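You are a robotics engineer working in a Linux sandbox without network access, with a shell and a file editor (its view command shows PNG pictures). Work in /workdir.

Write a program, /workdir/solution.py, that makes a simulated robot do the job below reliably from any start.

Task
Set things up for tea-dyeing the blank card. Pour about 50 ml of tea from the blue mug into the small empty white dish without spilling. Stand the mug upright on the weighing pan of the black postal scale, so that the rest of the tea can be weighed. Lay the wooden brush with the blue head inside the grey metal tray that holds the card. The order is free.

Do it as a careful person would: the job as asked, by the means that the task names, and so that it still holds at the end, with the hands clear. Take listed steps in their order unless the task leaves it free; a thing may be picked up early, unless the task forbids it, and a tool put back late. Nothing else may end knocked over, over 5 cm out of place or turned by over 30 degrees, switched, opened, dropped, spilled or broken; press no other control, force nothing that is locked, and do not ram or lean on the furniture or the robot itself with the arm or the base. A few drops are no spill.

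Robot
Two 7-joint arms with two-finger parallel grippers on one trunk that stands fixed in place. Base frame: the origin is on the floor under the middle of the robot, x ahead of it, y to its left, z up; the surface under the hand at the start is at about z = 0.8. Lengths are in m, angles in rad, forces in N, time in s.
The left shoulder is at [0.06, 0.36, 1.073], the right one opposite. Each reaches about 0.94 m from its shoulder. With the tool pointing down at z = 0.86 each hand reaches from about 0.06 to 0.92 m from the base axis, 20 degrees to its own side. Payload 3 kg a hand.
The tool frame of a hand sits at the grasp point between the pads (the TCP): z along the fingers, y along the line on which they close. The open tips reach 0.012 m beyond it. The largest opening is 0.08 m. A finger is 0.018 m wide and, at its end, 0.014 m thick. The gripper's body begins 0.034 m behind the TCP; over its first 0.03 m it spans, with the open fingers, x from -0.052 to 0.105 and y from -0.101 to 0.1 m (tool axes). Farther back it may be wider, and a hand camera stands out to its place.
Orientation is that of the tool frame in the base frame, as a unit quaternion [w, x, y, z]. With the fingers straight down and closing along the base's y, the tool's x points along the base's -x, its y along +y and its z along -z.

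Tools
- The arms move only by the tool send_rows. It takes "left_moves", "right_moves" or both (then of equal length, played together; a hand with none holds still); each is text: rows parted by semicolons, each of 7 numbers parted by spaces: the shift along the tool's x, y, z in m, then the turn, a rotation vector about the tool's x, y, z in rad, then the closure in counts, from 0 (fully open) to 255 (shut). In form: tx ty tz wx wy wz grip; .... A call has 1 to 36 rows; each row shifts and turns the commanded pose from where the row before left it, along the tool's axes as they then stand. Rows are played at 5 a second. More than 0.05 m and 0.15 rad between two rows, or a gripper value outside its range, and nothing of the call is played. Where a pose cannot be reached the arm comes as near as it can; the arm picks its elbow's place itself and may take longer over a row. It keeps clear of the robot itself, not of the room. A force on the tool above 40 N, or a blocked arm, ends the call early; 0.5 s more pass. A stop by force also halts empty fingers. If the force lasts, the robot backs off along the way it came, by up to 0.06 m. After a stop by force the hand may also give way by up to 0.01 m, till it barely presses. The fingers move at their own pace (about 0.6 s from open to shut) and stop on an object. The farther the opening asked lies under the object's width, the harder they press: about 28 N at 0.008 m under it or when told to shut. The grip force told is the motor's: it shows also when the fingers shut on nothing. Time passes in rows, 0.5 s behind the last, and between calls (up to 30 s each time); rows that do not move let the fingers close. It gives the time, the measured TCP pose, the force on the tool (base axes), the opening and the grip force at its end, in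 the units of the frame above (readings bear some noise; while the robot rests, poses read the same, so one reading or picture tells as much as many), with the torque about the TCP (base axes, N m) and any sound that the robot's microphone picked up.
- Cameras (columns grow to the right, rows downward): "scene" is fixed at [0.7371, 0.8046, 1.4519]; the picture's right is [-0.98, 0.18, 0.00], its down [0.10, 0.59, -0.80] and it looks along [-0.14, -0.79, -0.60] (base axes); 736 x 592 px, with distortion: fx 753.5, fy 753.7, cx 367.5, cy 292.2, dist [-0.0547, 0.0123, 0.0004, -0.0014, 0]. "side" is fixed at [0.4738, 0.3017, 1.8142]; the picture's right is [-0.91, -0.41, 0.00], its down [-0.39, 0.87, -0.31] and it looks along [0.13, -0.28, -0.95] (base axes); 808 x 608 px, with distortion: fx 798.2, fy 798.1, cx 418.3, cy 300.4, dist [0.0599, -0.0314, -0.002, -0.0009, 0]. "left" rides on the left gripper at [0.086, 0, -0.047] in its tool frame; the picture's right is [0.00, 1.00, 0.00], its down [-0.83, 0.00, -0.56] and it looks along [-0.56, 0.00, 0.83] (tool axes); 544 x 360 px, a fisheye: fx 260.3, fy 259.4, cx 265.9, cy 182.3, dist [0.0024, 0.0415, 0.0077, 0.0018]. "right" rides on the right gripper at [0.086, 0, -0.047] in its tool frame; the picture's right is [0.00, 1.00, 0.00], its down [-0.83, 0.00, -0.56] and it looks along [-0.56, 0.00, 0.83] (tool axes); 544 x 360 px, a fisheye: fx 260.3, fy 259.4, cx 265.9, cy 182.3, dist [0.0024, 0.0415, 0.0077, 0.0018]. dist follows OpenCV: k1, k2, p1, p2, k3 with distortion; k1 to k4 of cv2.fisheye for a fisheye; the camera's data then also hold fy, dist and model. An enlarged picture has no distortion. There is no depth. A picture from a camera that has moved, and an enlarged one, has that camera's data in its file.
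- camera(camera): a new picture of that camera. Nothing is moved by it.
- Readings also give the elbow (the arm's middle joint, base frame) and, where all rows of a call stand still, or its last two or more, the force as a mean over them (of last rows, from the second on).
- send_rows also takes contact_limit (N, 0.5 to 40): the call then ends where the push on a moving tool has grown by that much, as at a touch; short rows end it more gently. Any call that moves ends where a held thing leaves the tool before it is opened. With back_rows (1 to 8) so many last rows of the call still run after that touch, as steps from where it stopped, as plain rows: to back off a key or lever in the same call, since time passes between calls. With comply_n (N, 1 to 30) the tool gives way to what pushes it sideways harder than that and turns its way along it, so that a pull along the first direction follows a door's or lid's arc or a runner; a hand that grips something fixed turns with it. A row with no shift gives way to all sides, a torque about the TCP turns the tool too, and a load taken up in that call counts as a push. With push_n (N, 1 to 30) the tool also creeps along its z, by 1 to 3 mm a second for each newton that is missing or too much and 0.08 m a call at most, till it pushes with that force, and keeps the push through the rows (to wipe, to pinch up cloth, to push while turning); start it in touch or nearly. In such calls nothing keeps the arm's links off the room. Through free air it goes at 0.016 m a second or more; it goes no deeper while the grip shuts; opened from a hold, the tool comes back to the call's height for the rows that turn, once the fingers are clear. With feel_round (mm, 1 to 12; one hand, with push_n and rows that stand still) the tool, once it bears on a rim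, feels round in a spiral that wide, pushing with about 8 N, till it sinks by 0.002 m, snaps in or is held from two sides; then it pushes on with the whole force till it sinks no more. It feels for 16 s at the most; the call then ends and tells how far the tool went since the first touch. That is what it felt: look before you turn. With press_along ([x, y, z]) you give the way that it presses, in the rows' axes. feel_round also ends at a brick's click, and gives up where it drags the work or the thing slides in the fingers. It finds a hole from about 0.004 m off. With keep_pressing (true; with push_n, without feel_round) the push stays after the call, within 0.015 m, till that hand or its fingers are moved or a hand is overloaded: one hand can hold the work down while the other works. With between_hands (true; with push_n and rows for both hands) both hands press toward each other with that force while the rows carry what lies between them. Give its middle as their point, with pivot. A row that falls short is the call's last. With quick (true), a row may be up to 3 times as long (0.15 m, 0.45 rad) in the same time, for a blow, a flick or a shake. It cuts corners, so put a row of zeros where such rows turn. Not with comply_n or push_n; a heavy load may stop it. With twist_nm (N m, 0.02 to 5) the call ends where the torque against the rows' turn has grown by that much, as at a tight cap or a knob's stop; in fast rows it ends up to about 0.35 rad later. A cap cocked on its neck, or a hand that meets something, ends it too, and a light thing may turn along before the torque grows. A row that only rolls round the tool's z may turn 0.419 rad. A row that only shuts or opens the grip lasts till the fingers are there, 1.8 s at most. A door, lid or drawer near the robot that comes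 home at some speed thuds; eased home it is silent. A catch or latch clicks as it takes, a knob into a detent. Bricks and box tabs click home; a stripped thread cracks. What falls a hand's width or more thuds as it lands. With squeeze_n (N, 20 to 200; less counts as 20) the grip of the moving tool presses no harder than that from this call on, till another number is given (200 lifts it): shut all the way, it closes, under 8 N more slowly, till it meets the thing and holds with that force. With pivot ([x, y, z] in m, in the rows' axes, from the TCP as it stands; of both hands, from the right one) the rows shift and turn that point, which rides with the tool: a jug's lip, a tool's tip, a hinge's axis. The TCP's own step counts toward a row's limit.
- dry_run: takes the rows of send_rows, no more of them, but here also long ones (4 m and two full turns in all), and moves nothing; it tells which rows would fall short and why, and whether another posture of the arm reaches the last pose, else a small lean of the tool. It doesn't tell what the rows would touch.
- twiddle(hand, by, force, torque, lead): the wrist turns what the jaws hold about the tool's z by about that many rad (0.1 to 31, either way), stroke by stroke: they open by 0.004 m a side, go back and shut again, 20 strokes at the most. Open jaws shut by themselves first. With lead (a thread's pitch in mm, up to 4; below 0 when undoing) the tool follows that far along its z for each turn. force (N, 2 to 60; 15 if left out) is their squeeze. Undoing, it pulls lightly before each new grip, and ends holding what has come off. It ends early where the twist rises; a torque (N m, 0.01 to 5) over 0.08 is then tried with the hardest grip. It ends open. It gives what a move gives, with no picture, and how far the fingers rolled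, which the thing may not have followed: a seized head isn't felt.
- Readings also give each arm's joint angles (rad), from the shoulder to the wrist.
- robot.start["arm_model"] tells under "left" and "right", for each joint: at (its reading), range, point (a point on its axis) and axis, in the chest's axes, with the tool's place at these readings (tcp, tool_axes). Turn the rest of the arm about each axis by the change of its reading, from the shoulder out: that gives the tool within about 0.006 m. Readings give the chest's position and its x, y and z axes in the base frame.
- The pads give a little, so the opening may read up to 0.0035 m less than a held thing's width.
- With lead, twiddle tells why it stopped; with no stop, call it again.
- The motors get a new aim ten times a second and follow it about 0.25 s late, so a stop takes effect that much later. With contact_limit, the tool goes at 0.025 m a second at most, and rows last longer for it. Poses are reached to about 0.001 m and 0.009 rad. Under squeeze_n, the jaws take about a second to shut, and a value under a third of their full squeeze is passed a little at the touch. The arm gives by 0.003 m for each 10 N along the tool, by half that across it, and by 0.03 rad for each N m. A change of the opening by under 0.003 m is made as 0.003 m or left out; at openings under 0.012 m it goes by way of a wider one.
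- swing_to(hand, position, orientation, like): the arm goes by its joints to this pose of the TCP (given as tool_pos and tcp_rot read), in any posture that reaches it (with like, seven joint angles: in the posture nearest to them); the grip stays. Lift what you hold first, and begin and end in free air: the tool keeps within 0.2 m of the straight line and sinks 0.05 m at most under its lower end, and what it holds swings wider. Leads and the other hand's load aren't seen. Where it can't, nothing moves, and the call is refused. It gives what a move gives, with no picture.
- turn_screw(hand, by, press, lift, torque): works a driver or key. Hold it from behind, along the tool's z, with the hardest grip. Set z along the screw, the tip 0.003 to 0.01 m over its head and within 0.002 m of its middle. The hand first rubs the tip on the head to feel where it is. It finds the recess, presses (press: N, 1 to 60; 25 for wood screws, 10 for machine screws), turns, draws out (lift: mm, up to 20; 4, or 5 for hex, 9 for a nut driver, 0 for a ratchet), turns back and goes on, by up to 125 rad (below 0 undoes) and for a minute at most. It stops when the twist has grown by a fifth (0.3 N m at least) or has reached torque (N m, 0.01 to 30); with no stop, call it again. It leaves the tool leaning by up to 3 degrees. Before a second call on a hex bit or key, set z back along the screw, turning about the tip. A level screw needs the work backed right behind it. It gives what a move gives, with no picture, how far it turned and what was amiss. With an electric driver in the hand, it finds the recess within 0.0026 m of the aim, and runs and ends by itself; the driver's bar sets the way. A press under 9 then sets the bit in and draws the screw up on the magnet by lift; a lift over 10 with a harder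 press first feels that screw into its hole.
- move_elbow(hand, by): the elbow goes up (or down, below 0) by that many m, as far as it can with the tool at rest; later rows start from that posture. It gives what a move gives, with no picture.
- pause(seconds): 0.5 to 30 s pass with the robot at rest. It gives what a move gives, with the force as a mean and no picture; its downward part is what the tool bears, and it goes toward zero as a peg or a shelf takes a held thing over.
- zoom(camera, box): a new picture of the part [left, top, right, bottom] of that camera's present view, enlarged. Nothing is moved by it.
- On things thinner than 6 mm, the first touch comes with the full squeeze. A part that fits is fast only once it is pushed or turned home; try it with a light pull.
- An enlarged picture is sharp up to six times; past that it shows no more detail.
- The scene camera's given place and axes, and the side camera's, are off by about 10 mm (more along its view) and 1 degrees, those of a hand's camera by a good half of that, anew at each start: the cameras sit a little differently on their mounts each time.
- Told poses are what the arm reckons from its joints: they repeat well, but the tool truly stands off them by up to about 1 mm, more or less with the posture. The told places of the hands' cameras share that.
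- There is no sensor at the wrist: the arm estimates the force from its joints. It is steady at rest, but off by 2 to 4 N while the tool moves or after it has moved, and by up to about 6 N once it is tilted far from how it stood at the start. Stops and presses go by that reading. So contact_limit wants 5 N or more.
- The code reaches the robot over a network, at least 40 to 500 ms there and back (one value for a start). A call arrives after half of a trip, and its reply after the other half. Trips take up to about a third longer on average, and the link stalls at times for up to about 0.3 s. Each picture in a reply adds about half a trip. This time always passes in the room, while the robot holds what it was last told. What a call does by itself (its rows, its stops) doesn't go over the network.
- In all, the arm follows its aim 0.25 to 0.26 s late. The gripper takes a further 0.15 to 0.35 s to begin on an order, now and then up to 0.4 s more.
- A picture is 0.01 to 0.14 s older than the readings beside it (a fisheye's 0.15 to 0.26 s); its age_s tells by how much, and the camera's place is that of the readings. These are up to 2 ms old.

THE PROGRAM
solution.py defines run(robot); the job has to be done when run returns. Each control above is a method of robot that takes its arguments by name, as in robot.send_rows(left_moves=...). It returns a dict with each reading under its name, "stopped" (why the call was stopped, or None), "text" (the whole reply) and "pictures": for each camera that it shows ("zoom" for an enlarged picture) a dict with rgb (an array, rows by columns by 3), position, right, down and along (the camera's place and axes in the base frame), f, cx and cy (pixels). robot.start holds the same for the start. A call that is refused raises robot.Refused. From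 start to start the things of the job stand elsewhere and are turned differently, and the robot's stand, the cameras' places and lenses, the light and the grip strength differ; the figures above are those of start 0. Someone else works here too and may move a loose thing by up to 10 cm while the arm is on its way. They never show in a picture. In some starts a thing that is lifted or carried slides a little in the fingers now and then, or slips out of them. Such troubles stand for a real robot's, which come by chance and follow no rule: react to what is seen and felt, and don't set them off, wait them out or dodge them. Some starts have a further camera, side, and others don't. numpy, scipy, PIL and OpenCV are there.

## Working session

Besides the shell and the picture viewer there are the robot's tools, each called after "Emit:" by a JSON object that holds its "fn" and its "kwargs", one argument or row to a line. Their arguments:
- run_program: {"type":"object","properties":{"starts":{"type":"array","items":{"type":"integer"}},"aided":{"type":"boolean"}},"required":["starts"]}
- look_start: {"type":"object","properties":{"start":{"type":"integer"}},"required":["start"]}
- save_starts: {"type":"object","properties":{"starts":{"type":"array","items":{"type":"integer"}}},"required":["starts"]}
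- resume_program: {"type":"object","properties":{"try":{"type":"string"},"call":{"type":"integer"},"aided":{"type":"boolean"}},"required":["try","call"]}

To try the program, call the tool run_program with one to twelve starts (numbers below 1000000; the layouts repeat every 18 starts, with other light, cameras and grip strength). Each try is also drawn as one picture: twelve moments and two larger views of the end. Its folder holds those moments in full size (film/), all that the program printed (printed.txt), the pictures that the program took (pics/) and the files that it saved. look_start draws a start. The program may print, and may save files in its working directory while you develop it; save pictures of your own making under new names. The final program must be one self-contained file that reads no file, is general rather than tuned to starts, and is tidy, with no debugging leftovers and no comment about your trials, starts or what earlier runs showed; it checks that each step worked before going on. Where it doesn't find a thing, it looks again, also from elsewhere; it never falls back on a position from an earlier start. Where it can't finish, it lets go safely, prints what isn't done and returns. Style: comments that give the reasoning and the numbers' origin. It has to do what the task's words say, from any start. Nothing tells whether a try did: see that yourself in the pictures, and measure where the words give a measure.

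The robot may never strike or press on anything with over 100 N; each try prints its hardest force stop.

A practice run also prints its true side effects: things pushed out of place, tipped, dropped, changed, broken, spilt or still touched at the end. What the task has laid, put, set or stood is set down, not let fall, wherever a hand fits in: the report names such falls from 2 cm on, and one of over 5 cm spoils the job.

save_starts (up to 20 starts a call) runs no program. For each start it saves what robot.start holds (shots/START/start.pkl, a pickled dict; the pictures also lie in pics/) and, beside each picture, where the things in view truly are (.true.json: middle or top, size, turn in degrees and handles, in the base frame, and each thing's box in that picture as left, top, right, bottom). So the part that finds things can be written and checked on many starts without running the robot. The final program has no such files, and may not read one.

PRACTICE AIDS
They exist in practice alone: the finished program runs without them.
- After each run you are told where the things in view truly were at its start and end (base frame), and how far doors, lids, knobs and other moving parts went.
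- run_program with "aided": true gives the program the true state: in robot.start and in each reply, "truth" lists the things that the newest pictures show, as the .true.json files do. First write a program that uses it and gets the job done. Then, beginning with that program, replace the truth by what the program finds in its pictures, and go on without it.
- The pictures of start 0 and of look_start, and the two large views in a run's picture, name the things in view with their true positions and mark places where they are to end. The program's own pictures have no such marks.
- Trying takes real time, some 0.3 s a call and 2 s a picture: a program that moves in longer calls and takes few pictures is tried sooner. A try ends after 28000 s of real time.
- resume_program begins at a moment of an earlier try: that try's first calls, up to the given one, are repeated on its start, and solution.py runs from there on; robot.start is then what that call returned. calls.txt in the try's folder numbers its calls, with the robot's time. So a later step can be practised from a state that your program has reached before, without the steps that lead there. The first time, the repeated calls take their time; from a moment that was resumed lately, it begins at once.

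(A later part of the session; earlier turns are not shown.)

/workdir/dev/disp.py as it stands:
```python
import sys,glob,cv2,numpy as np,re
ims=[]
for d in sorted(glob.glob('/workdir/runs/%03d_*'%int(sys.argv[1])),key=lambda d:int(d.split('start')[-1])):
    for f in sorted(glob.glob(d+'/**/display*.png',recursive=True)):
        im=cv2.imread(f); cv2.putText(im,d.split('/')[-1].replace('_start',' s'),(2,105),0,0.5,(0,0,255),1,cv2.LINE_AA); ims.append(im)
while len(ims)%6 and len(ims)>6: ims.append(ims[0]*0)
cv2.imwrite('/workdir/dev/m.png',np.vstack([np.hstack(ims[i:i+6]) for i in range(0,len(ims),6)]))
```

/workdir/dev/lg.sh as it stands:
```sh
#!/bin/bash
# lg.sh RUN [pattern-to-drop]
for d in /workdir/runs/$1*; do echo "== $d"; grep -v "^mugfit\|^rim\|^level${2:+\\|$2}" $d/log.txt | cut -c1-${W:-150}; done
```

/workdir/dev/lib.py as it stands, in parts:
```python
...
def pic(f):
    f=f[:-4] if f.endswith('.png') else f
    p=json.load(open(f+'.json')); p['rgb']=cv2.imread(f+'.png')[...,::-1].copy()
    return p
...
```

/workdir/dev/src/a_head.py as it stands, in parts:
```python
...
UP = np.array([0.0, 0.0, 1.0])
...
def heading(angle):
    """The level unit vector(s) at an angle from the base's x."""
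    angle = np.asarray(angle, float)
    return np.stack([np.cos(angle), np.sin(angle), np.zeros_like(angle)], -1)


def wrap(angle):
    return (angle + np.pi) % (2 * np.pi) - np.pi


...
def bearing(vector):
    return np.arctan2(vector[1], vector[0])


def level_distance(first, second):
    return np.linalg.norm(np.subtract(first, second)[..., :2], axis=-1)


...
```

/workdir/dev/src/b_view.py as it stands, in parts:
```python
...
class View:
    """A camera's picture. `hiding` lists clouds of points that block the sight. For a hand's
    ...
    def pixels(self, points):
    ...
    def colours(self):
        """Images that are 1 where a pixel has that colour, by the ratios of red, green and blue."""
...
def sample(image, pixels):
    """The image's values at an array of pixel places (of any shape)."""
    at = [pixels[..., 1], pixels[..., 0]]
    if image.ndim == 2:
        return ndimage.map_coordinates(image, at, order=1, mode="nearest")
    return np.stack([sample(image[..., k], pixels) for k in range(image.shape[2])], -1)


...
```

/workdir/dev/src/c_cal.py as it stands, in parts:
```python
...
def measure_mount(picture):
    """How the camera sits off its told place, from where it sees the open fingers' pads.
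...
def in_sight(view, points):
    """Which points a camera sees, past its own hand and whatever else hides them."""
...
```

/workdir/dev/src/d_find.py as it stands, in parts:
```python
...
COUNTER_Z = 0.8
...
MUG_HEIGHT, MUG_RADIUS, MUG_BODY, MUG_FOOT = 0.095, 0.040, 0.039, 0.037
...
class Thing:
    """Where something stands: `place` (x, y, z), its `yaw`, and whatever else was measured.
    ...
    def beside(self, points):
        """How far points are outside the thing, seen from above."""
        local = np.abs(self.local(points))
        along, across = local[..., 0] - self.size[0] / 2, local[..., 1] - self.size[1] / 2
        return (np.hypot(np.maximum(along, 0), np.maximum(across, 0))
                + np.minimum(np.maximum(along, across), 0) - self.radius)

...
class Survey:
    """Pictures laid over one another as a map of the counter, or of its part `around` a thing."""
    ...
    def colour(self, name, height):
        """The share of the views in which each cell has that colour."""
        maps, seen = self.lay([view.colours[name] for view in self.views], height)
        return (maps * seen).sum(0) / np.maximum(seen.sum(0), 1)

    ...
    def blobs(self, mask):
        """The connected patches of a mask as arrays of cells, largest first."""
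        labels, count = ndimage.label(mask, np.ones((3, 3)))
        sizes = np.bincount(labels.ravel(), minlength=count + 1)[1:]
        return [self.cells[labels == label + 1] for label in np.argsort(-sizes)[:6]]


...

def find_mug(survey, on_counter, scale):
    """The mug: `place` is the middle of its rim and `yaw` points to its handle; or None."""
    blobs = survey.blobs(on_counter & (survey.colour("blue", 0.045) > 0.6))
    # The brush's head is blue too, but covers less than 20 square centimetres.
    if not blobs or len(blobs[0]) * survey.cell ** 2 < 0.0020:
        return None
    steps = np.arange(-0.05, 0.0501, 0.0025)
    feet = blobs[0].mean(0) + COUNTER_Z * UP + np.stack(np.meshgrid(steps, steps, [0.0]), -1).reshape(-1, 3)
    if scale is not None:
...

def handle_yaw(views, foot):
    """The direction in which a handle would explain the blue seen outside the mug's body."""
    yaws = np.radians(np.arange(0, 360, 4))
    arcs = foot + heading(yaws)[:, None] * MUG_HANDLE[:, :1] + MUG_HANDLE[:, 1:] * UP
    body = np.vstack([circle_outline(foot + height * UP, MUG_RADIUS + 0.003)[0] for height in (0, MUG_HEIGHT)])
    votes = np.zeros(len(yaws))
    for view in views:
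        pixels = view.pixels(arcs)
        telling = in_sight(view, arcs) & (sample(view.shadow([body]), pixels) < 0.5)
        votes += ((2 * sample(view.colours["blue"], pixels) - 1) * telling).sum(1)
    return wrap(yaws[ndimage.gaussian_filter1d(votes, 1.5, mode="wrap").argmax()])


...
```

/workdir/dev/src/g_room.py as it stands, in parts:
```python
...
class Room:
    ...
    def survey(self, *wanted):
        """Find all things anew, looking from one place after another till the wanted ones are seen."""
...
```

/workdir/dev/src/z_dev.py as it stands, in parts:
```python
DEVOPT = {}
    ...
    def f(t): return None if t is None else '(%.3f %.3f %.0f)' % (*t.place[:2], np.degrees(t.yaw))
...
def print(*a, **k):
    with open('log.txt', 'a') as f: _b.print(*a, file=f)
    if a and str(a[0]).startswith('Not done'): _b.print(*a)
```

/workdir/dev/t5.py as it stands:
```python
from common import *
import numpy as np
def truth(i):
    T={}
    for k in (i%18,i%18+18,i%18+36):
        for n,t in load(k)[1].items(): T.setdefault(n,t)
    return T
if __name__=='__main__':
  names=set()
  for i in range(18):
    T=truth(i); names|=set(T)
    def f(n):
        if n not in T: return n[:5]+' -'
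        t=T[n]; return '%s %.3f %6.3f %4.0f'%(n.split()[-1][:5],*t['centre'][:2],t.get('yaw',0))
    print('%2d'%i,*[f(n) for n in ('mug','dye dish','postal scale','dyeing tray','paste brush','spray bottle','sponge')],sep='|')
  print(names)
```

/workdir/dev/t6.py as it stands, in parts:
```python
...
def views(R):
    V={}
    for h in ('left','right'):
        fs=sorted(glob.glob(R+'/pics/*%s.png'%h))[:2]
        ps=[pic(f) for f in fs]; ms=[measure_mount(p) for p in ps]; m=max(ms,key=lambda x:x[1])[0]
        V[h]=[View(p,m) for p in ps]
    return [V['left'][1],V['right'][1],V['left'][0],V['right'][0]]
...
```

Emit:
{"fn": "run_program", "kwargs": {
  "starts": [3600,3601,3602,3603,3604,3605,3607,3608,3609]
}}

```text
start 3600: the program ran to its end; ended at 122 s after 81 calls; force stops 0; side effects: none; picture: runs/025_start3600/film.png
truly, at the start (base frame, m): mug middle [0.818, 0.122, 0.847], turned 172.0 degrees; dye dish middle [0.579, 0.077, 0.815], turned 157.0 degrees; postal scale pan top [0.676, 0.27, 0.818], turned -90.0 degrees; paste brush middle [0.86, -0.074, 0.806], turned 66.0 degrees; dyeing tray top [0.63, -0.087, 0.802], turned 3.0 degrees; spray bottle trigger middle [0.878, -0.269, 0.98], turned to -0.0 degrees (shut 0.0, open 20.0); dyeing tray middle [0.63, -0.087, 0.807], turned 3.0 degrees; blank dyeing card middle [0.63, -0.087, 0.802], turned 6.0 degrees; sponge middle [0.59, -0.3, 0.816]; spray bottle middle [0.878, -0.3, 0.912], turned -90.0 degrees; postal scale tare button middle [0.572, 0.215, 0.819], slid to -0.0 (shut 0.0, open 0.002); postal scale middle [0.658, 0.27, 0.809], turned -90.0 degrees; wax pellet middle [0.629, 0.451, 0.805], turned -39.0 degrees; wax pellet middle [0.651, 0.454, 0.805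], turned 29.0 degrees; wax pellet middle [0.632, 0.473, 0.805], turned -56.0 degrees; wax pellet middle [0.669, 0.456, 0.805], turned 97.0 degrees
truly, at the end (base frame, m): mug middle [0.658, 0.269, 0.865], turned 170.0 degrees; dye dish middle [0.579, 0.077, 0.815], turned 157.0 degrees; postal scale pan top [0.676, 0.27, 0.818], turned -90.0 degrees; paste brush middle [0.628, -0.089, 0.808], turned -22.0 degrees; dyeing tray top [0.63, -0.087, 0.802], turned 3.0 degrees; bee seal die middle [0.55, 0.56, 0.844], turned -90.0 degrees; sponge middle [0.59, -0.3, 0.816]; wax pellet middle [0.629, 0.451, 0.805], turned -39.0 degrees; wax pellet middle [0.632, 0.473, 0.805], turned -56.0 degrees; wax pellet middle [0.633, 0.492, 0.805], turned -73.0 degrees; wax pellet middle [0.634, 0.507, 0.805], turned -90.0 degrees; wax pellet middle [0.649, 0.474, 0.805], turned 12.0 degrees; wax pellet middle [0.647, 0.489, 0.805], turned -5.0 degrees; wax pellet middle [0.651, 0.454, 0.805], turned 29.0 degrees; wax pellet middle [0.647, 0.504, 0.805], turned -22.0 degrees; wax pellet tray middle [0.65, 0.48, 0.806], turned -90.0 degrees
truly, parts that move: spray bottle trigger turns from 0 (shut) to 20 (open) degrees: -0 at the start, -0 to -0 on the way, -0 at the end; postal scale tare button slides from 0 (shut) to 2 (open) mm: -0 at the start, -0 to -0 on the way, -0 at the end; right supply cupboard door turns from 0 (shut) to 108 (open) degrees: 0 at the start, 0 to 0 on the way, 0 at the end

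start 3601: the program ran to its end; ended at 168 s after 96 calls; force stops 0; side effects: none; picture: runs/025_start3601/film.png
truly, at the start (base frame, m): mug middle [0.811, 0.073, 0.847], turned 141.0 degrees; dye dish middle [0.547, 0.121, 0.815], turned -163.0 degrees; postal scale pan top [0.578, 0.276, 0.818], turned -90.0 degrees; paste brush middle [0.77, -0.126, 0.806], turned -97.0 degrees; dyeing tray top [0.569, -0.109, 0.802], turned -97.0 degrees; spray bottle trigger middle [0.78, -0.264, 0.98], turned to -0.0 degrees (shut 0.0, open 20.0); spray bottle middle [0.78, -0.295, 0.912], turned -90.0 degrees; postal scale middle [0.56, 0.276, 0.809], turned -90.0 degrees; postal scale tare button middle [0.474, 0.221, 0.819], slid to -0.0 (shut 0.0, open 0.002); dyeing tray middle [0.569, -0.109, 0.807], turned -97.0 degrees; blank dyeing card middle [0.569, -0.109, 0.802], turned -94.0 degrees; sponge middle [0.54, -0.35, 0.816]; wax pellet middle [0.579, 0.401, 0.805], turned -39.0 degrees; wax pellet middle [0.601, 0.404, 0.805], turned 29.0 degrees; wax pellet middle [0.619, 0.406, 0.805], turned 97.0 degrees; wax pellet middle [0.581, 0.423, 0.805], turned -56.0 degrees
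truly, at the end (base frame, m): mug middle [0.562, 0.281, 0.865], turned 144.0 degrees; dye dish middle [0.547, 0.121, 0.815], turned -163.0 degrees; postal scale pan top [0.578, 0.276, 0.818], turned -90.0 degrees; paste brush middle [0.569, -0.11, 0.808], turned -122.0 degrees; dyeing tray top [0.569, -0.109, 0.802], turned -97.0 degrees; bee seal die middle [0.5, 0.51, 0.844], turned -90.0 degrees; sponge middle [0.54, -0.35, 0.816]; wax pellet middle [0.581, 0.423, 0.805], turned -56.0 degrees; wax pellet middle [0.583, 0.442, 0.805], turned -73.0 degrees; wax pellet middle [0.584, 0.457, 0.805], turned -90.0 degrees; wax pellet middle [0.579, 0.401, 0.805], turned -39.0 degrees; stone tile middle [0.51, 0.62, 0.804], turned -90.0 degrees; wax pellet middle [0.597, 0.454, 0.805], turned -22.0 degrees; wax pellet middle [0.597, 0.439, 0.805], turned -5.0 degrees; wax pellet middle [0.599, 0.424, 0.805], turned 12.0 degrees; wax pellet tray middle [0.6, 0.43, 0.806], turned -90.0 degrees
truly, parts that move: spray bottle trigger turns from 0 (shut) to 20 (open) degrees: -0 at the start, -0 to -0 on the way, -0 at the end; postal scale tare button slides from 0 (shut) to 2 (open) mm: -0 at the start, -0 to -0 on the way, -0 at the end; right supply cupboard door turns from 0 (shut) to 108 (open) degrees: 0 at the start, 0 to 0 on the way, 0 at the end

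start 3602: the program ran to its end; ended at 152 s after 110 calls; force stops 0; side effects: none; picture: runs/025_start3602/film.png
truly, at the start (base frame, m): mug middle [0.824, 0.059, 0.847], turned -66.0 degrees; dye dish middle [0.629, 0.007, 0.815], turned 94.0 degrees; postal scale pan top [0.615, 0.17, 0.818], turned -90.0 degrees; paste brush middle [0.801, -0.206, 0.806], turned -74.0 degrees; dyeing tray top [0.545, -0.185, 0.802], turned 83.0 degrees; spray bottle trigger middle [0.817, -0.369, 0.98], turned to -0.0 degrees (shut 0.0, open 20.0); sponge middle [0.54, -0.4, 0.816]; dyeing tray middle [0.545, -0.185, 0.807], turned 83.0 degrees; blank dyeing card middle [0.545, -0.185, 0.802], turned 86.0 degrees; wax pellet middle [0.579, 0.351, 0.805], turned -39.0 degrees; wax pellet middle [0.601, 0.354, 0.805], turned 29.0 degrees; wax pellet middle [0.619, 0.356, 0.805], turned 97.0 degrees; postal scale middle [0.597, 0.17, 0.809], turned -90.0 degrees; wax pellet middle [0.581, 0.373, 0.805], turned -56.0 degrees; wax pellet middle [0.599, 0.374, 0.805], turned 12.0 degrees; wax pellet middle [0.621, 0.372, 0.805], turned 80.0 degrees
truly, at the end (base frame, m): mug middle [0.625, 0.151, 0.865], turned -61.0 degrees; dye dish middle [0.629, 0.007, 0.815], turned 94.0 degrees; postal scale pan top [0.615, 0.17, 0.818], turned -90.0 degrees; paste brush middle [0.542, -0.188, 0.808], turned -123.0 degrees; dyeing tray top [0.545, -0.185, 0.802], turned 83.0 degrees; bee seal die middle [0.5, 0.46, 0.844], turned -90.0 degrees; sponge middle [0.54, -0.4, 0.816]; stone tile middle [0.51, 0.57, 0.804], turned -90.0 degrees; dyeing tray middle [0.545, -0.185, 0.807], turned 83.0 degrees; blank dyeing card middle [0.545, -0.185, 0.802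], turned 86.0 degrees; wax pellet middle [0.584, 0.407, 0.805], turned -90.0 degrees; wax pellet middle [0.583, 0.392, 0.805], turned -73.0 degrees; wax pellet middle [0.581, 0.373, 0.805], turned -56.0 degrees; wax pellet middle [0.597, 0.404, 0.805], turned -22.0 degrees; wax pellet middle [0.579, 0.351, 0.805], turned -39.0 degrees; wax pellet middle [0.597, 0.389, 0.805], turned -5.0 degrees
truly, parts that move: spray bottle trigger turns from 0 (shut) to 20 (open) degrees: -0 at the start, -0 to -0 on the way, -0 at the end; postal scale tare button slides from 0 (shut) to 2 (open) mm: -0 at the start, -0 to -0 on the way, -0 at the end; right supply cupboard door turns from 0 (shut) to 108 (open) degrees: 0 at the start, 0 to 0 on the way, 0 at the end

start 3603: the program ran to its end; ended at 127 s after 81 calls; force stops 0; side effects: none; picture: runs/025_start3603/film.png
truly, at the start (base frame, m): mug middle [0.801, 0.057, 0.847], turned -19.0 degrees; dye dish middle [0.58, 0.134, 0.815], turned -90.0 degrees; postal scale pan top [0.628, 0.274, 0.818], turned -90.0 degrees; paste brush middle [0.833, -0.129, 0.806], turned 156.0 degrees; dyeing tray top [0.61, -0.046, 0.802], turned -90.0 degrees; postal scale tare button middle [0.524, 0.219, 0.819], slid to -0.0 (shut 0.0, open 0.002); postal scale middle [0.61, 0.274, 0.809], turned -90.0 degrees; spray bottle trigger middle [0.83, -0.266, 0.98], turned to -0.0 degrees (shut 0.0, open 20.0); wax pellet middle [0.629, 0.401, 0.805], turned -39.0 degrees; wax pellet middle [0.651, 0.404, 0.805], turned 29.0 degrees; wax pellet middle [0.669, 0.406, 0.805], turned 97.0 degrees; wax pellet middle [0.631, 0.423, 0.805], turned -56.0 degrees; wax pellet middle [0.649, 0.424, 0.805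], turned 12.0 degrees; wax pellet middle [0.671, 0.422, 0.805], turned 80.0 degrees; wax pellet tray middle [0.65, 0.43, 0.806], turned -90.0 degrees; wax pellet middle [0.633, 0.442, 0.805], turned -73.0 degrees
truly, at the end (base frame, m): mug middle [0.642, 0.263, 0.865], turned -34.0 degrees; dye dish middle [0.58, 0.134, 0.815], turned -90.0 degrees; postal scale pan top [0.628, 0.274, 0.818], turned -90.0 degrees; paste brush middle [0.606, -0.043, 0.808], turned 114.0 degrees; dyeing tray top [0.61, -0.046, 0.802], turned -90.0 degrees; bee seal die middle [0.55, 0.51, 0.844], turned -90.0 degrees; sponge middle [0.59, -0.35, 0.816]; stone tile middle [0.56, 0.62, 0.804], turned -90.0 degrees; wax pellet middle [0.631, 0.423, 0.805], turned -56.0 degrees; wax pellet middle [0.633, 0.442, 0.805], turned -73.0 degrees; wax pellet middle [0.634, 0.457, 0.805], turned -90.0 degrees; wax pellet middle [0.629, 0.401, 0.805], turned -39.0 degrees; postal scale tare button middle [0.524, 0.219, 0.819], slid to -0.0 (shut 0.0, open 0.002); wax pellet middle [0.647, 0.454, 0.805], turned -22.0 degrees; wax pellet middle [0.647, 0.439, 0.805], turned -5.0 degrees; wax pellet middle [0.649, 0.424, 0.805], turned 12.0 degrees
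truly, parts that move: postal scale tare button slides from 0 (shut) to 2 (open) mm: -0 at the start, -0 to -0 on the way, -0 at the end; spray bottle trigger turns from 0 (shut) to 20 (open) degrees: -0 at the start, -0 to -0 on the way, -0 at the end; right supply cupboard door turns from 0 (shut) to 108 (open) degrees: 0 at the start, 0 to 0 on the way, 0 at the end

start 3604: the program ran to its end; ended at 119 s after 79 calls; force stops 0; side effects: none; picture: runs/025_start3604/film.png
truly, at the start (base frame, m): mug middle [0.81, -0.167, 0.847], turned 153.0 degrees; dye dish middle [0.53, 0.045, 0.815], turned -90.0 degrees; postal scale pan top [0.578, 0.185, 0.818], turned -90.0 degrees; paste brush middle [0.71, -0.215, 0.806], turned -90.0 degrees; dyeing tray top [0.56, -0.135, 0.802], turned -90.0 degrees; postal scale tare button middle [0.474, 0.13, 0.819], slid to -0.0 (shut 0.0, open 0.002); postal scale middle [0.56, 0.185, 0.809], turned -90.0 degrees; spray bottle trigger middle [0.78, -0.354, 0.98], turned to -0.0 degrees (shut 0.0, open 20.0); sponge middle [0.54, -0.35, 0.816]; wax pellet middle [0.579, 0.401, 0.805], turned -39.0 degrees; spray bottle middle [0.78, -0.385, 0.912], turned -90.0 degrees; wax pellet middle [0.601, 0.404, 0.805], turned 29.0 degrees; dyeing tray middle [0.56, -0.135, 0.807], turned -90.0 degrees; blank dyeing card middle [0.56, -0.135, 0.802], turned -87.0 degrees; wax pellet middle [0.619, 0.406, 0.805], turned 97.0 degrees; wax pellet middle [0.581, 0.423, 0.805], turned -56.0 degrees
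truly, at the end (base frame, m): mug middle [0.559, 0.182, 0.865], turned -172.0 degrees; dye dish middle [0.53, 0.045, 0.815], turned -90.0 degrees; postal scale pan top [0.578, 0.185, 0.818], turned -90.0 degrees; paste brush middle [0.559, -0.136, 0.808], turned -65.0 degrees; dyeing tray top [0.56, -0.135, 0.802], turned -90.0 degrees; bee seal die middle [0.5, 0.51, 0.844], turned -90.0 degrees; sponge middle [0.54, -0.35, 0.816]; wax pellet middle [0.584, 0.457, 0.805], turned -90.0 degrees; stone tile middle [0.51, 0.62, 0.804], turned -90.0 degrees; wax pellet middle [0.597, 0.454, 0.805], turned -22.0 degrees; wax pellet tray middle [0.6, 0.43, 0.806], turned -90.0 degrees; wax pellet middle [0.622, 0.455, 0.805], turned 46.0 degrees; wax pellet middle [0.622, 0.436, 0.805], turned 63.0 degrees; wax pellet middle [0.621, 0.422, 0.805], turned 80.0 degrees; dyeing tray middle [0.56, -0.135, 0.807], turned -90.0 degrees; blank dyeing card middle [0.561, -0.135, 0.802], turned -87.0 degrees
truly, parts that move: postal scale tare button slides from 0 (shut) to 2 (open) mm: -0 at the start, -0 to -0 on the way, -0 at the end; spray bottle trigger turns from 0 (shut) to 20 (open) degrees: -0 at the start, -0 to -0 on the way, -0 at the end; right supply cupboard door turns from 0 (shut) to 108 (open) degrees: 0 at the start, 0 to 0 on the way, 0 at the end

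start 3605: the program ran to its end; ended at 128 s after 85 calls; force stops 0; side effects: none; picture: runs/025_start3605/film.png
truly, at the start (base frame, m): mug middle [0.732, 0.075, 0.847], turned 96.0 degrees; dye dish middle [0.48, 0.136, 0.815], turned -90.0 degrees; postal scale pan top [0.528, 0.276, 0.818], turned -90.0 degrees; paste brush middle [0.728, -0.109, 0.806], turned 9.0 degrees; dyeing tray top [0.51, -0.044, 0.802], turned -90.0 degrees; spray bottle trigger middle [0.73, -0.264, 0.98], turned to -0.0 degrees (shut 0.0, open 20.0); dyeing tray middle [0.51, -0.044, 0.807], turned -90.0 degrees; blank dyeing card middle [0.51, -0.044, 0.802], turned -87.0 degrees; spray bottle middle [0.73, -0.295, 0.912], turned -90.0 degrees; postal scale middle [0.51, 0.276, 0.809], turned -90.0 degrees; postal scale tare button middle [0.424, 0.221, 0.819], slid to -0.0 (shut 0.0, open 0.002); wax pellet middle [0.529, 0.401, 0.805], turned -39.0 degrees; bee seal die middle [0.45, 0.51, 0.844], turned -90.0 degrees; sponge middle [0.49, -0.35, 0.816]; wax pellet middle [0.551, 0.404, 0.805], turned 29.0 degrees; wax pellet middle [0.531, 0.423, 0.805], turned -56.0 degrees
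truly, at the end (base frame, m): mug middle [0.518, 0.288, 0.865], turned 138.0 degrees; dye dish middle [0.48, 0.136, 0.815], turned -90.0 degrees; postal scale pan top [0.528, 0.276, 0.818], turned -90.0 degrees; paste brush middle [0.512, -0.04, 0.808], turned -65.0 degrees; dyeing tray top [0.51, -0.044, 0.802], turned -90.0 degrees; bee seal die middle [0.45, 0.51, 0.844], turned -90.0 degrees; sponge middle [0.49, -0.35, 0.816]; wax pellet middle [0.533, 0.442, 0.805], turned -73.0 degrees; wax pellet middle [0.531, 0.423, 0.805], turned -56.0 degrees; wax pellet middle [0.534, 0.457, 0.805], turned -90.0 degrees; wax pellet middle [0.529, 0.401, 0.805], turned -39.0 degrees; wax pellet middle [0.547, 0.454, 0.805], turned -22.0 degrees; wax pellet middle [0.547, 0.439, 0.805], turned -5.0 degrees; wax pellet middle [0.549, 0.424, 0.805], turned 12.0 degrees; wax pellet tray middle [0.55, 0.43, 0.806], turned -90.0 degrees; wax pellet middle [0.551, 0.404, 0.805], turned 29.0 degrees
truly, parts that move: spray bottle trigger turns from 0 (shut) to 20 (open) degrees: -0 at the start, -0 to -0 on the way, -0 at the end; postal scale tare button slides from 0 (shut) to 2 (open) mm: -0 at the start, -0 to -0 on the way, -0 at the end; right supply cupboard door turns from 0 (shut) to 108 (open) degrees: 0 at the start, 0 to 0 on the way, 0 at the end

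start 3607: the program ran to its end; ended at 135 s after 85 calls; force stops 0; side effects: none; picture: runs/025_start3607/film.png
truly, at the start (base frame, m): mug middle [0.782, 0.076, 0.847], turned 79.0 degrees; dye dish middle [0.554, 0.13, 0.815], turned -90.0 degrees; postal scale pan top [0.602, 0.27, 0.818], turned -90.0 degrees; paste brush middle [0.788, -0.117, 0.806], turned 120.0 degrees; dyeing tray top [0.584, -0.05, 0.802], turned -90.0 degrees; spray bottle trigger middle [0.804, -0.269, 0.98], turned to -0.0 degrees (shut 0.0, open 20.0); sponge middle [0.54, -0.3, 0.816]; spray bottle middle [0.804, -0.3, 0.912], turned -90.0 degrees; dyeing tray middle [0.584, -0.05, 0.807], turned -90.0 degrees; blank dyeing card middle [0.584, -0.05, 0.802], turned -87.0 degrees; postal scale tare button middle [0.498, 0.215, 0.819], slid to -0.0 (shut 0.0, open 0.002); postal scale middle [0.584, 0.27, 0.809], turned -90.0 degrees; wax pellet middle [0.579, 0.451, 0.805], turned -39.0 degrees; bee seal die middle [0.5, 0.56, 0.844], turned -90.0 degrees; wax pellet middle [0.601, 0.454, 0.805], turned 29.0 degrees; wax pellet middle [0.619, 0.456, 0.805], turned 97.0 degrees
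truly, at the end (base frame, m): mug middle [0.587, 0.281, 0.865], turned 140.0 degrees; dye dish middle [0.554, 0.13, 0.815], turned -90.0 degrees; postal scale pan top [0.602, 0.27, 0.818], turned -90.0 degrees; paste brush middle [0.582, -0.052, 0.808], turned -120.0 degrees; dyeing tray top [0.584, -0.05, 0.802], turned -90.0 degrees; bee seal die middle [0.5, 0.56, 0.844], turned -90.0 degrees; sponge middle [0.54, -0.3, 0.816]; wax pellet middle [0.579, 0.451, 0.805], turned -39.0 degrees; wax pellet middle [0.582, 0.473, 0.805], turned -56.0 degrees; wax pellet middle [0.583, 0.492, 0.805], turned -73.0 degrees; wax pellet middle [0.584, 0.507, 0.805], turned -90.0 degrees; wax pellet middle [0.599, 0.474, 0.805], turned 12.0 degrees; wax pellet middle [0.597, 0.489, 0.805], turned -5.0 degrees; wax pellet middle [0.601, 0.454, 0.805], turned 29.0 degrees; wax pellet middle [0.597, 0.504, 0.805], turned -22.0 degrees; wax pellet tray middle [0.6, 0.48, 0.806], turned -90.0 degrees
truly, parts that move: spray bottle trigger turns from 0 (shut) to 20 (open) degrees: -0 at the start, -0 to -0 on the way, -0 at the end; postal scale tare button slides from 0 (shut) to 2 (open) mm: -0 at the start, -0 to -0 on the way, -0 at the end; right supply cupboard door turns from 0 (shut) to 108 (open) degrees: 0 at the start, 0 to 0 on the way, 0 at the end

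start 3608: the program ran to its end; ended at 139 s after 83 calls; force stops 0; side effects: none; picture: runs/025_start3608/film.png
truly, at the start (base frame, m): mug middle [0.756, 0.221, 0.847], turned -22.0 degrees; dye dish middle [0.53, 0.129, 0.815], turned -90.0 degrees; postal scale pan top [0.578, 0.269, 0.818], turned -90.0 degrees; paste brush middle [0.6, -0.255, 0.806], turned 178.0 degrees; dyeing tray top [0.679, -0.058, 0.802], turned 2.0 degrees; postal scale middle [0.56, 0.269, 0.809], turned -90.0 degrees; postal scale tare button middle [0.474, 0.214, 0.819], slid to -0.0 (shut 0.0, open 0.002); wax pellet middle [0.579, 0.401, 0.805], turned -39.0 degrees; wax pellet middle [0.601, 0.404, 0.805], turned 29.0 degrees; wax pellet middle [0.619, 0.406, 0.805], turned 97.0 degrees; wax pellet middle [0.581, 0.423, 0.805], turned -56.0 degrees; wax pellet middle [0.599, 0.424, 0.805], turned 12.0 degrees; wax pellet tray middle [0.6, 0.43, 0.806], turned -90.0 degrees; wax pellet middle [0.583, 0.442, 0.805], turned -73.0 degrees; wax pellet middle [0.597, 0.439, 0.805], turned -5.0 degrees; wax pellet middle [0.584, 0.457, 0.805], turned -90.0 degrees
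truly, at the end (base frame, m): mug middle [0.59, 0.258, 0.865], turned -36.0 degrees; dye dish middle [0.53, 0.129, 0.815], turned -90.0 degrees; postal scale pan top [0.578, 0.269, 0.818], turned -90.0 degrees; paste brush middle [0.67, -0.056, 0.808], turned 158.0 degrees; dyeing tray top [0.679, -0.058, 0.802], turned 2.0 degrees; bee seal die middle [0.5, 0.51, 0.844], turned -90.0 degrees; sponge middle [0.54, -0.35, 0.816]; wax pellet middle [0.581, 0.423, 0.805], turned -56.0 degrees; wax pellet middle [0.583, 0.442, 0.805], turned -73.0 degrees; wax pellet middle [0.584, 0.457, 0.805], turned -90.0 degrees; wax pellet middle [0.579, 0.401, 0.805], turned -39.0 degrees; stone tile middle [0.51, 0.62, 0.804], turned -90.0 degrees; wax pellet middle [0.597, 0.454, 0.805], turned -22.0 degrees; wax pellet middle [0.597, 0.439, 0.805], turned -5.0 degrees; wax pellet middle [0.599, 0.424, 0.805], turned 12.0 degrees; wax pellet tray middle [0.6, 0.43, 0.806], turned -90.0 degrees
truly, parts that move: postal scale tare button slides from 0 (shut) to 2 (open) mm: -0 at the start, -0 to -0 on the way, -0 at the end; spray bottle trigger turns from 0 (shut) to 20 (open) degrees: -0 at the start, -0 to -0 on the way, -0 at the end; right supply cupboard door turns from 0 (shut) to 108 (open) degrees: 0 at the start, 0 to 0 on the way, 0 at the end

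start 3609: the program ran to its end; ended at 130 s after 81 calls; force stops 0; side effects: none; picture: runs/025_start3609/film.png
truly, at the start (base frame, m): mug middle [0.799, 0.152, 0.847], turned 73.0 degrees; dye dish middle [0.58, 0.144, 0.815], turned -90.0 degrees; postal scale pan top [0.628, 0.284, 0.818], turned -90.0 degrees; paste brush middle [0.769, -0.072, 0.806], turned 78.0 degrees; dyeing tray top [0.621, -0.175, 0.802], turned 88.0 degrees; postal scale tare button middle [0.524, 0.229, 0.819], slid to -0.0 (shut 0.0, open 0.002); postal scale middle [0.61, 0.284, 0.809], turned -90.0 degrees; bee seal die middle [0.55, 0.51, 0.844], turned -90.0 degrees; wax pellet middle [0.629, 0.401, 0.805], turned -39.0 degrees; wax pellet middle [0.631, 0.423, 0.805], turned -56.0 degrees; wax pellet middle [0.651, 0.404, 0.805], turned 29.0 degrees; wax pellet middle [0.633, 0.442, 0.805], turned -73.0 degrees; wax pellet middle [0.649, 0.424, 0.805], turned 12.0 degrees; wax pellet tray middle [0.65, 0.43, 0.806], turned -90.0 degrees; wax pellet middle [0.647, 0.439, 0.805], turned -5.0 degrees; wax pellet middle [0.669, 0.406, 0.805], turned 97.0 degrees
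truly, at the end (base frame, m): mug middle [0.611, 0.293, 0.865], turned 143.0 degrees; dye dish middle [0.58, 0.144, 0.815], turned -90.0 degrees; postal scale pan top [0.628, 0.284, 0.818], turned -90.0 degrees; paste brush middle [0.62, -0.174, 0.808], turned 65.0 degrees; dyeing tray top [0.621, -0.175, 0.802], turned 88.0 degrees; bee seal die middle [0.55, 0.51, 0.844], turned -90.0 degrees; sponge middle [0.59, -0.35, 0.816]; postal scale tare button middle [0.524, 0.229, 0.819], slid to -0.0 (shut 0.0, open 0.002); stone tile middle [0.56, 0.62, 0.804], turned -90.0 degrees; wax pellet middle [0.631, 0.423, 0.805], turned -56.0 degrees; wax pellet middle [0.633, 0.442, 0.805], turned -73.0 degrees; wax pellet middle [0.629, 0.401, 0.805], turned -39.0 degrees; wax pellet middle [0.634, 0.457, 0.805], turned -90.0 degrees; wax pellet middle [0.647, 0.454, 0.805], turned -22.0 degrees; wax pellet middle [0.647, 0.439, 0.805], turned -5.0 degrees; wax pellet middle [0.649, 0.424, 0.805], turned 12.0 degrees
truly, parts that move: postal scale tare button slides from 0 (shut) to 2 (open) mm: -0 at the start, -0 to -0 on the way, -0 at the end; spray bottle trigger turns from 0 (shut) to 20 (open) degrees: -0 at the start, -0 to -0 on the way, -0 at the end; right supply cupboard door turns from 0 (shut) to 108 (open) degrees: 0 at the start, 0 to 0 on the way, 0 at the end
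```

```bash
cd /workdir/dev; cp -r src src_v2; cat > sm.py <<'E'
import sys,glob,re
for d in sorted(glob.glob('/workdir/runs/%03d_*'%int(sys.argv[1])),key=lambda d:int(d.split('start')[-1])):
    L=open(d+'/log.txt').read().splitlines(); o=[]; last=None
    for l in L:
        w=l.split()
        if not w: continue
        if w[0]=='wall': o.append('S'+''.join('-'+n[0] for n in ('scale','tray','dish','mug','brush') if n+' None' in l))
        elif w[0]=='dish': o.append('d%s/%s'%(w[-3][1:],w[-1]))
        elif w[0]=='pinched': o.append('P'+arm); last=None
        elif w[0]=='pinch': arm=w[1][0]
        elif w[0]=='grasp': g='G%s(%s)'%(w[1][0],w[2])
        elif w[0]=='shut': o.append(g+w[1][3:])
        elif w[0]=='held':
            z=float(re.findall(r'\[([^\]]*)\]',l)[0].split()[2])
            if last is None or abs(z-last)>1.5: o.append('z%.0f'%z)
            last=z
        elif w[0]=='pour': o.append('POUR')
        elif w[0]=='volume': o.append('v%s/%s'%(w[1],w[3]))
        elif w[0]=='there': o.append('t'+re.findall(r'\] ([-\d.]+)',l)[0])
        elif w[0]=='again': o.append('a'+w[1][0]+('!' if 'None' in l else ''))
        elif w[0]=='laid': o.append('laid'+w[-1])
        elif w[0] in('missed','detour','dry','Not','About'): o.append(w[0].upper())
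        elif w[0]=='stopped': o.append('x')
        elif w[0]=='leg': o.append('.')
    print(d.split('start')[-1],' '.join(o).replace('. .','..').replace('. .','..'))
E
python3 sm.py 25; python3 disp.py 25
```

```text
3600 d.64/1.0 S d.62/1.0 d.79/1.0 am v180.1/0.0 Pl z-15 ... d.65/0.38 POUR .. t0.81 x am v129.3/50.8 as ab x Gr(2.07)167 ... t0.72 x at laid0.0173
3601 d.72/1.0 S d.61/1.0 d.21/1.0 am v181.0/0.0 Pl z-16 ... d.43/0.21 d.7/1.0 POUR .. t0.84 x am v130.2/50.8 as ab x DETOUR ab DETOUR x Gr(0.91)158 .. t0.73 x at laid0.0153
3602 d.78/1.0 S d.71/1.0 d.78/1.0 am v181.0/0.0 Pl z-16 . z-1 . x am v181.0/0.0 Pl z-15 .. d.65/0.6 z-11 POUR .. t0.9 x am v130.2/50.8 as ab x DETOUR ab x Gr(2.31)167 .. t0.62 x at laid0.0207
3603 d.73/1.0 S d.64/1.0 d.86/1.0 am! am v181.0/0.0 Pl z-14 .. d.78/0.64 POUR .. t0.87 x am v129.3/51.7 as ab x Gr(0.75)227 .. t0.93 x at laid0.016
3604 d.64/1.0 S d.74/1.0 d.82/1.0 am v180.1/0.0 Pr z-17 .... d.71/0.68 POUR . t0.82 x am v122.8/57.3 as ab x Gr(1.04)158 .. t0.9 x at laid0.0192
3605 d.73/1.0 S d.77/1.0 d.05/1.0 am! am v182.9/0.0 Pl z-16 ... z-14 d.42/0.17 d.74/1.0 z-16 POUR .. t0.85 x am v134.9/48.0 as ab x Gr(0.58)165 ... t0.86 x at laid0.0163
3607 d.76/1.0 S d.58/1.0 d.64/1.0 am! am v180.1/0.0 Pl z-14 ... z-12 d.46/0.2 d.85/0.78 POUR .. t0.82 x am v129.3/50.8 as ab x Gr(1.18)23 ... t0.87 x at laid0.022
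3608 d.67/1.0 S d.72/1.0 d.48/1.0 am! am v178.3/0.0 Pl z-16 ... d.8/0.66 z-17 POUR .. t0.87 x am v121.0/57.3 as ab x Gr(0.42)158 .. t0.68 x at laid0.0193
3609 d.73/1.0 S d.58/1.0 d.82/1.0 am v182.0/0.0 Pl z-16 ... d.43/0.2 d.74/1.0 POUR .. t0.85 x am v133.0/49.0 as ab x Gr(0.85)16 .. t0.8 x at laid0.0177
```

View /workdir/dev/m.png

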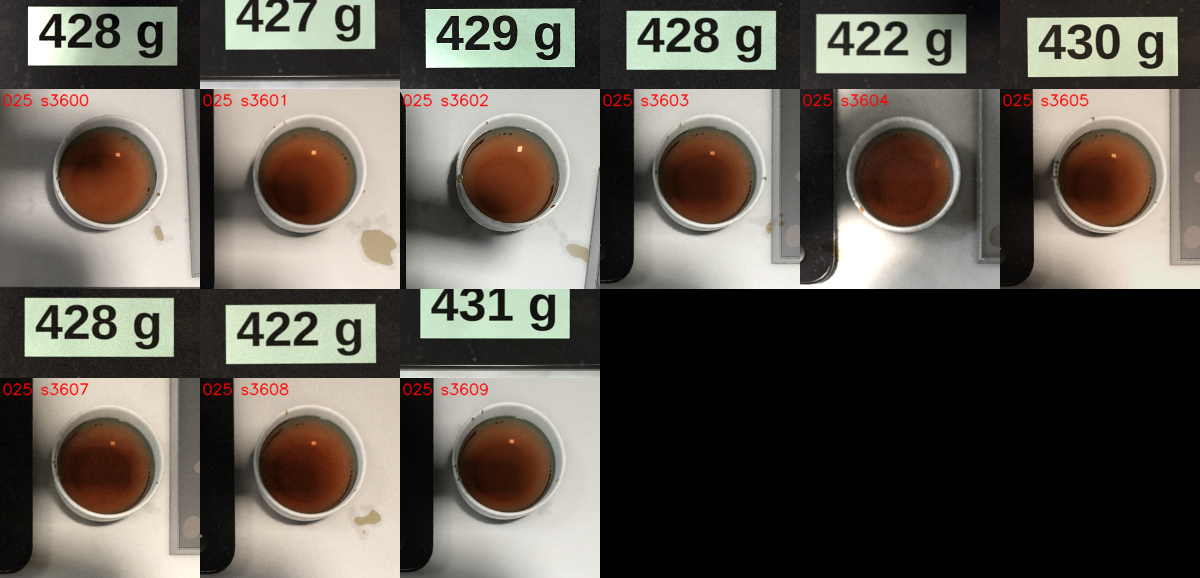

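```bash
cd /workdir/dev; for s in 3601 3602; do grep -A9 "^again scale" ../runs/025_start$s/log.txt | cut -c1-130 | tail -9; grep "^stopped right" ../runs/025_start$s/log.txt | head -1 | cut -c1-20,170-; done; cat > t8.py <<'E'
from t6 import *
ims=[]
for st in (3603,3605,3607,3608):
    R='/workdir/runs/025_start%d'%st; T=truth(st)
    fs=sorted(glob.glob(R+'/pics/*left.png')); m=measure_mount(pic(fs[0]))[0]
    v=View(pic(fs[2]),(),m,0.08); c=np.array(T['mug']['centre'])-0.019*heading(np.radians(T['mug']['yaw']))
    S=Survey([v],Thing(c)); on=(S.cells[...,0]<T['sponge']['centre'][0]+0.344)&(level_distance(S.cells,c)<0.15)
    b=S.blobs(on&(S.colour('blue',0.045)>0.6)); P(st,np.round(v.position-c,3),[(len(x)*4,np.round(x.mean(0)-c,3)) for x in b[:2]],find_mug(S,on,None))
    im=v.rgb.copy(); im2=im.copy(); im2[v.colours['blue']>0]=(255,255,0)
    ims.append(np.vstack([im[::-1,::-1],im2[::-1,::-1]]))
cv2.imwrite('m.png',cv2.resize(np.hstack(ims),None,fx=.55,fy=.55,interpolation=cv2.INTER_AREA)[...,::-1])
E
python3 t8.py
```

```text
grasp right 1.65 [ 0.771 -0.129  0.812] yaw 53 pitch 0.0 0.055
again brush (array([ 0.7708, -0.1253,  0.808 ]), -96, 1.88)
grasp right 1.23 [ 0.77  -0.13   0.812] yaw 54 pitch 0.0 0.055
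stopped right 108.9 stopped in row 4 (right hand): the force on the tool changed by as much as was asked; the commanded pose now l
grasp right 1.19 [ 0.77  -0.13   0.812] yaw 54 pitch 0.0 0.055
detour [0.016 0.017 0.022 0.025]
again brush (array([ 0.7059, -0.1832,  0.808 ]), -103, 1.85)
grasp right 0.91 [ 0.715 -0.144  0.812] yaw 77 pitch 0.0 0.042
detour [0.017 0.02  0.025 0.025]
stopped right 108.9 t [ 0.7707 -0.1308  0.818 ] [2.0, 1.8, -0.9]
grasp right 2.11 [ 0.78  -0.139  0.815] yaw -63 pitch 0.4 0.045
again brush (array([ 0.8001, -0.2056,  0.808 ]), -73, 1.88)
grasp right 1.76 [ 0.78  -0.139  0.815] yaw -63 pitch 0.4 0.045
stopped right 107.3 stopped in row 3 (right hand): the force on the tool changed by as much as was asked; the commanded pose now l
grasp right 1.79 [ 0.78  -0.139  0.815] yaw -63 pitch 0.4 0.045
detour [0.008 0.012 0.013 0.018]
again brush (array([ 0.8086, -0.1344,  0.808 ]), -75, 1.86)
grasp right 2.31 [ 0.79  -0.067  0.815] yaw 45 pitch 0.3 0.08
stopped right 127.8 stopped in row 9 (right hand): the force on the tool changed by as much as was asked; the commanded pose now l
stopped right 107.3 t [ 0.7809 -0.1383  0.824 ] [1.1, 0.4, 1.4]
3603 [-0.087  0.01   0.19 ] [(1384, array([-0.023, -0.   , -0.847])), (1304, array([-0.029, -0.133, -0.847]))] None
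3605 [-0.076  0.021  0.181] [(2276, array([-0.009,  0.034, -0.847])), (1456, array([ 0.046, -0.123, -0.847]))] None
3607 [-0.092  0.018  0.185] [(2724, array([-0.005,  0.027, -0.847])), (1312, array([-0.038, -0.088, -0.847]))] None
3608 [-0.089  0.023  0.189] [(1744, array([-0.022,  0.01 , -0.847])), (148, array([ 0.087, -0.032, -0.847]))] None[ WARN:0@1.376] global loadsave.cpp:1063 imwrite_ Unsupported depth image for selected encoder is fallbacked to CV_8U.
```

View /workdir/dev/m.png

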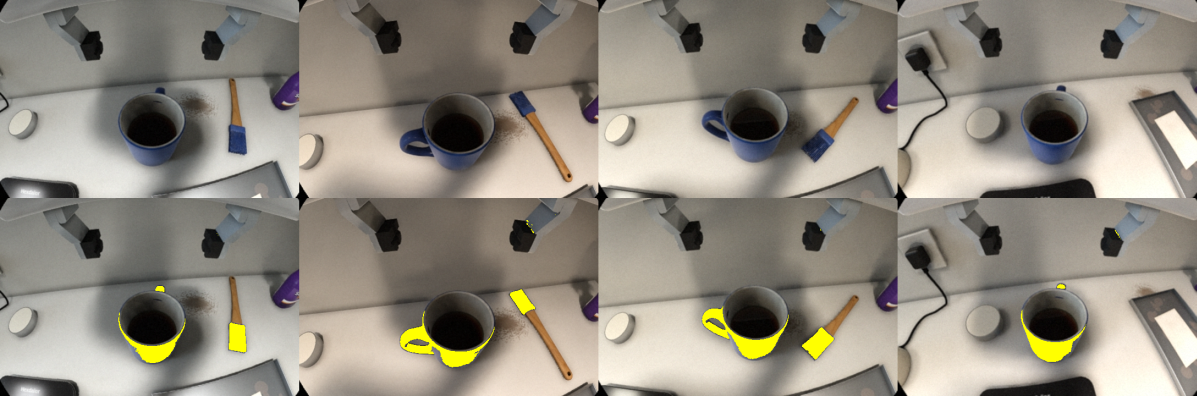

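```bash
cd /workdir/dev; python3 - <<'E'
p='src/d_find.py'; s=open(p).read()
old=s[s.index('def find_mug('):s.index('def handle_yaw(')]
s=s.replace(old,'''def mug_votes(views, feet):
    """For each place that a mug's foot might have: the signs for it less those against, and their number."""
    votes, counts = 0, 0
    for view in views:
        sight = view.position - feet.mean(0)
        half = np.arccos(min(MUG_RADIUS / np.hypot(*sight[:2]), 0.7))
        front = heading(bearing(sight) + half * np.linspace(-0.8, 0.8, 7))
        flanks = heading(bearing(sight) + half * np.array([-1, 1]))
        # Blue on the wall that faces the camera; not blue beside it, before it, or in the opening.
        inside = [front * (MUG_BODY - 0.001) + height * UP for height in (0.014, 0.035, 0.060, 0.087)]
        outside = [flanks * (MUG_RADIUS + 0.006) + height * UP for height in (0.015, 0.04, 0.06, 0.08)]
        outside += [front * (MUG_RADIUS + 0.006), front * 0.030 + MUG_HEIGHT * UP]
        for offsets, sign in ((inside, 1), (outside, -1)):
            points = feet[:, None] + np.vstack(offsets)
            seen = in_sight(view, points)
            blue = sample(view.colours["blue"], view.pixels(points))
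            votes, counts = votes + (sign * (2 * blue - 1) * seen).sum(1), counts + seen.sum(1)
    return votes, counts


def find_mug(survey, on_counter, scale):
    """The mug: `place` is the middle of its rim and `yaw` points to its handle; or None."""
    steps = np.arange(-0.05, 0.0501, 0.0025)
    # From steeply above, the mug may show less blue than the brush's head.
    for blob in survey.blobs(on_counter & (survey.colour("blue", 0.045) > 0.6))[:2]:
        feet = blob.mean(0) + COUNTER_Z * UP + np.stack(np.meshgrid(steps, steps, [0.0]), -1).reshape(-1, 3)
        if scale is not None:
            feet[scale.beside(feet) < 0, 2] = scale.top
        votes, counts = mug_votes(survey.views, feet)
        best = votes.argmax()
        if DEVOPT.get("v"): print("mugvote", np.round(feet[best], 3), round(votes[best]), counts[best])  #DEV
        if votes[best] > max(25, 0.6 * counts[best]):
            return Thing(feet[best] + MUG_HEIGHT * UP, handle_yaw(survey.views, feet[best]), radius=MUG_RADIUS,
                         score=votes[best] / counts[best])
    return None


''')
open(p,'w').write(s)
E
cat > t8.py <<'E'
from t6 import *
import lib
def tst(views,T,around):
    c=np.array(T['mug']['centre'])-0.019*heading(np.radians(T['mug']['yaw']))
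    S=Survey(views,Thing(c) if around else None); on=(S.cells[...,0]<T['sponge']['centre'][0]+0.344)&(S.cells[...,0]>T['sponge']['centre'][0]-0.11)
    steps = np.arange(-0.05, 0.0501, 0.0025); o=[]
    for blob in S.blobs(on & (S.colour("blue", 0.045) > 0.6))[:2]:
        feet = blob.mean(0) + COUNTER_Z * UP + np.stack(np.meshgrid(steps, steps, [0.0]), -1).reshape(-1, 3)
        v,n=mug_votes(views,feet); b=v.argmax(); d=(feet[b]-c)[:2]*1000
        o.append(('%3.0f %3.0f y%3.0f'%(*d,np.degrees(wrap(handle_yaw(views,feet[b])-np.radians(T['mug']['yaw'])))) if np.hypot(*d)<40 else 'other')+' %.2f/%d'%(v[b]/n[b],n[b]))
    return ' ; '.join(o)
for R in sorted(glob.glob('/workdir/runs/02[45]_*')):
    st=int(R.split('start')[1]); T=truth(st)
    fs=[f for f in sorted(glob.glob(R+'/pics/*.png')) if f.endswith(('left.png','right.png'))][4:5]
    h=fs[0].split('_')[-1][:-4]; m=measure_mount(pic(R+'/pics/000_'+h))[0]
    vs=views(R)
    P(st,tst([View(pic(fs[0]),(),m,0.08)],T,True),'||',tst(vs,T,False),'||',tst(vs[:2],T,False))
E
sed -i 's/V\[h\]=\[View(p,m) for p in ps\]/V[h]=[View(p,(),m,0.08) for p in ps]/' t6.py; rm views.pkl; python3 t8.py
```

```text
1806   3   1 y  2 0.92/50 ; other 0.69/13 ||  -2  -1 y  6 0.88/152 ; other 0.09/183 ||  -2  -3 y  2 0.86/96 ; other 0.08/100
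38   2  -3 y  2 0.94/50 ; other 0.14/22 ||   1  -6 y -2 0.86/146 ; other 0.07/191 ||   3  -6 y -2 0.86/93 ; other 0.09/96
3600   2  -0 y -0 0.96/50 ; other 0.26/50 ||  -1  -1 y-168 0.83/194 ; other 0.08/159 ||  -0  -1 y 16 0.79/94 ; other 0.11/74
3601   3   2 y  3 0.81/50 ; other 0.36/22 ||   6   3 y  7 0.90/189 ; other 0.18/200 ||   5   3 y  7 0.98/89 ; other 0.15/100
3602   5  -1 y -2 0.91/50 ; other 0.29/21 ||   5  -3 y -6 0.90/195 ;  -0 -16 y 62 0.56/199 ||   7  -1 y -6 0.90/96 ; other 0.10/99
3603 other 0.27/50 ;   5  -5 y  3 0.74/50 ||   4  -1 y  7 0.84/200 ;   0  -1 y  3 0.84/200 ||   4  -2 y 23 0.88/100
3604   1   3 y  3 0.84/50 ;  -3   9 y-145 0.64/50 ||   1   2 y  3 0.89/150 ; other 0.16/200 ||  -1   2 y-173 0.93/92 ; other 0.13/100
3605   4   4 y  0 0.66/50 ; other 0.22/50 ||   8   5 y  4 0.85/200 ||   7   4 y  4 0.90/100 ;   9  16 y-88 0.46/100
3607   3   2 y  1 0.69/50 ; other 0.25/50 ||   1   1 y  5 0.85/189 ; other 0.09/196 ||   5   0 y  9 0.83/100 ; other 0.13/100
3608   3   2 y -2 0.88/50 ;  37  16 y-154 0.03/50 ||  -1   3 y -2 0.89/200 ; other 0.28/147 ||   4   2 y 34 0.90/100 ;   1   0 y  2 0.90/100
3609   3   0 y -1 0.89/50 ; other 0.28/50 ||   2   2 y -1 0.91/161 ; other 0.18/178 ||   2   3 y -1 0.90/98 ; other 0.12/100
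```

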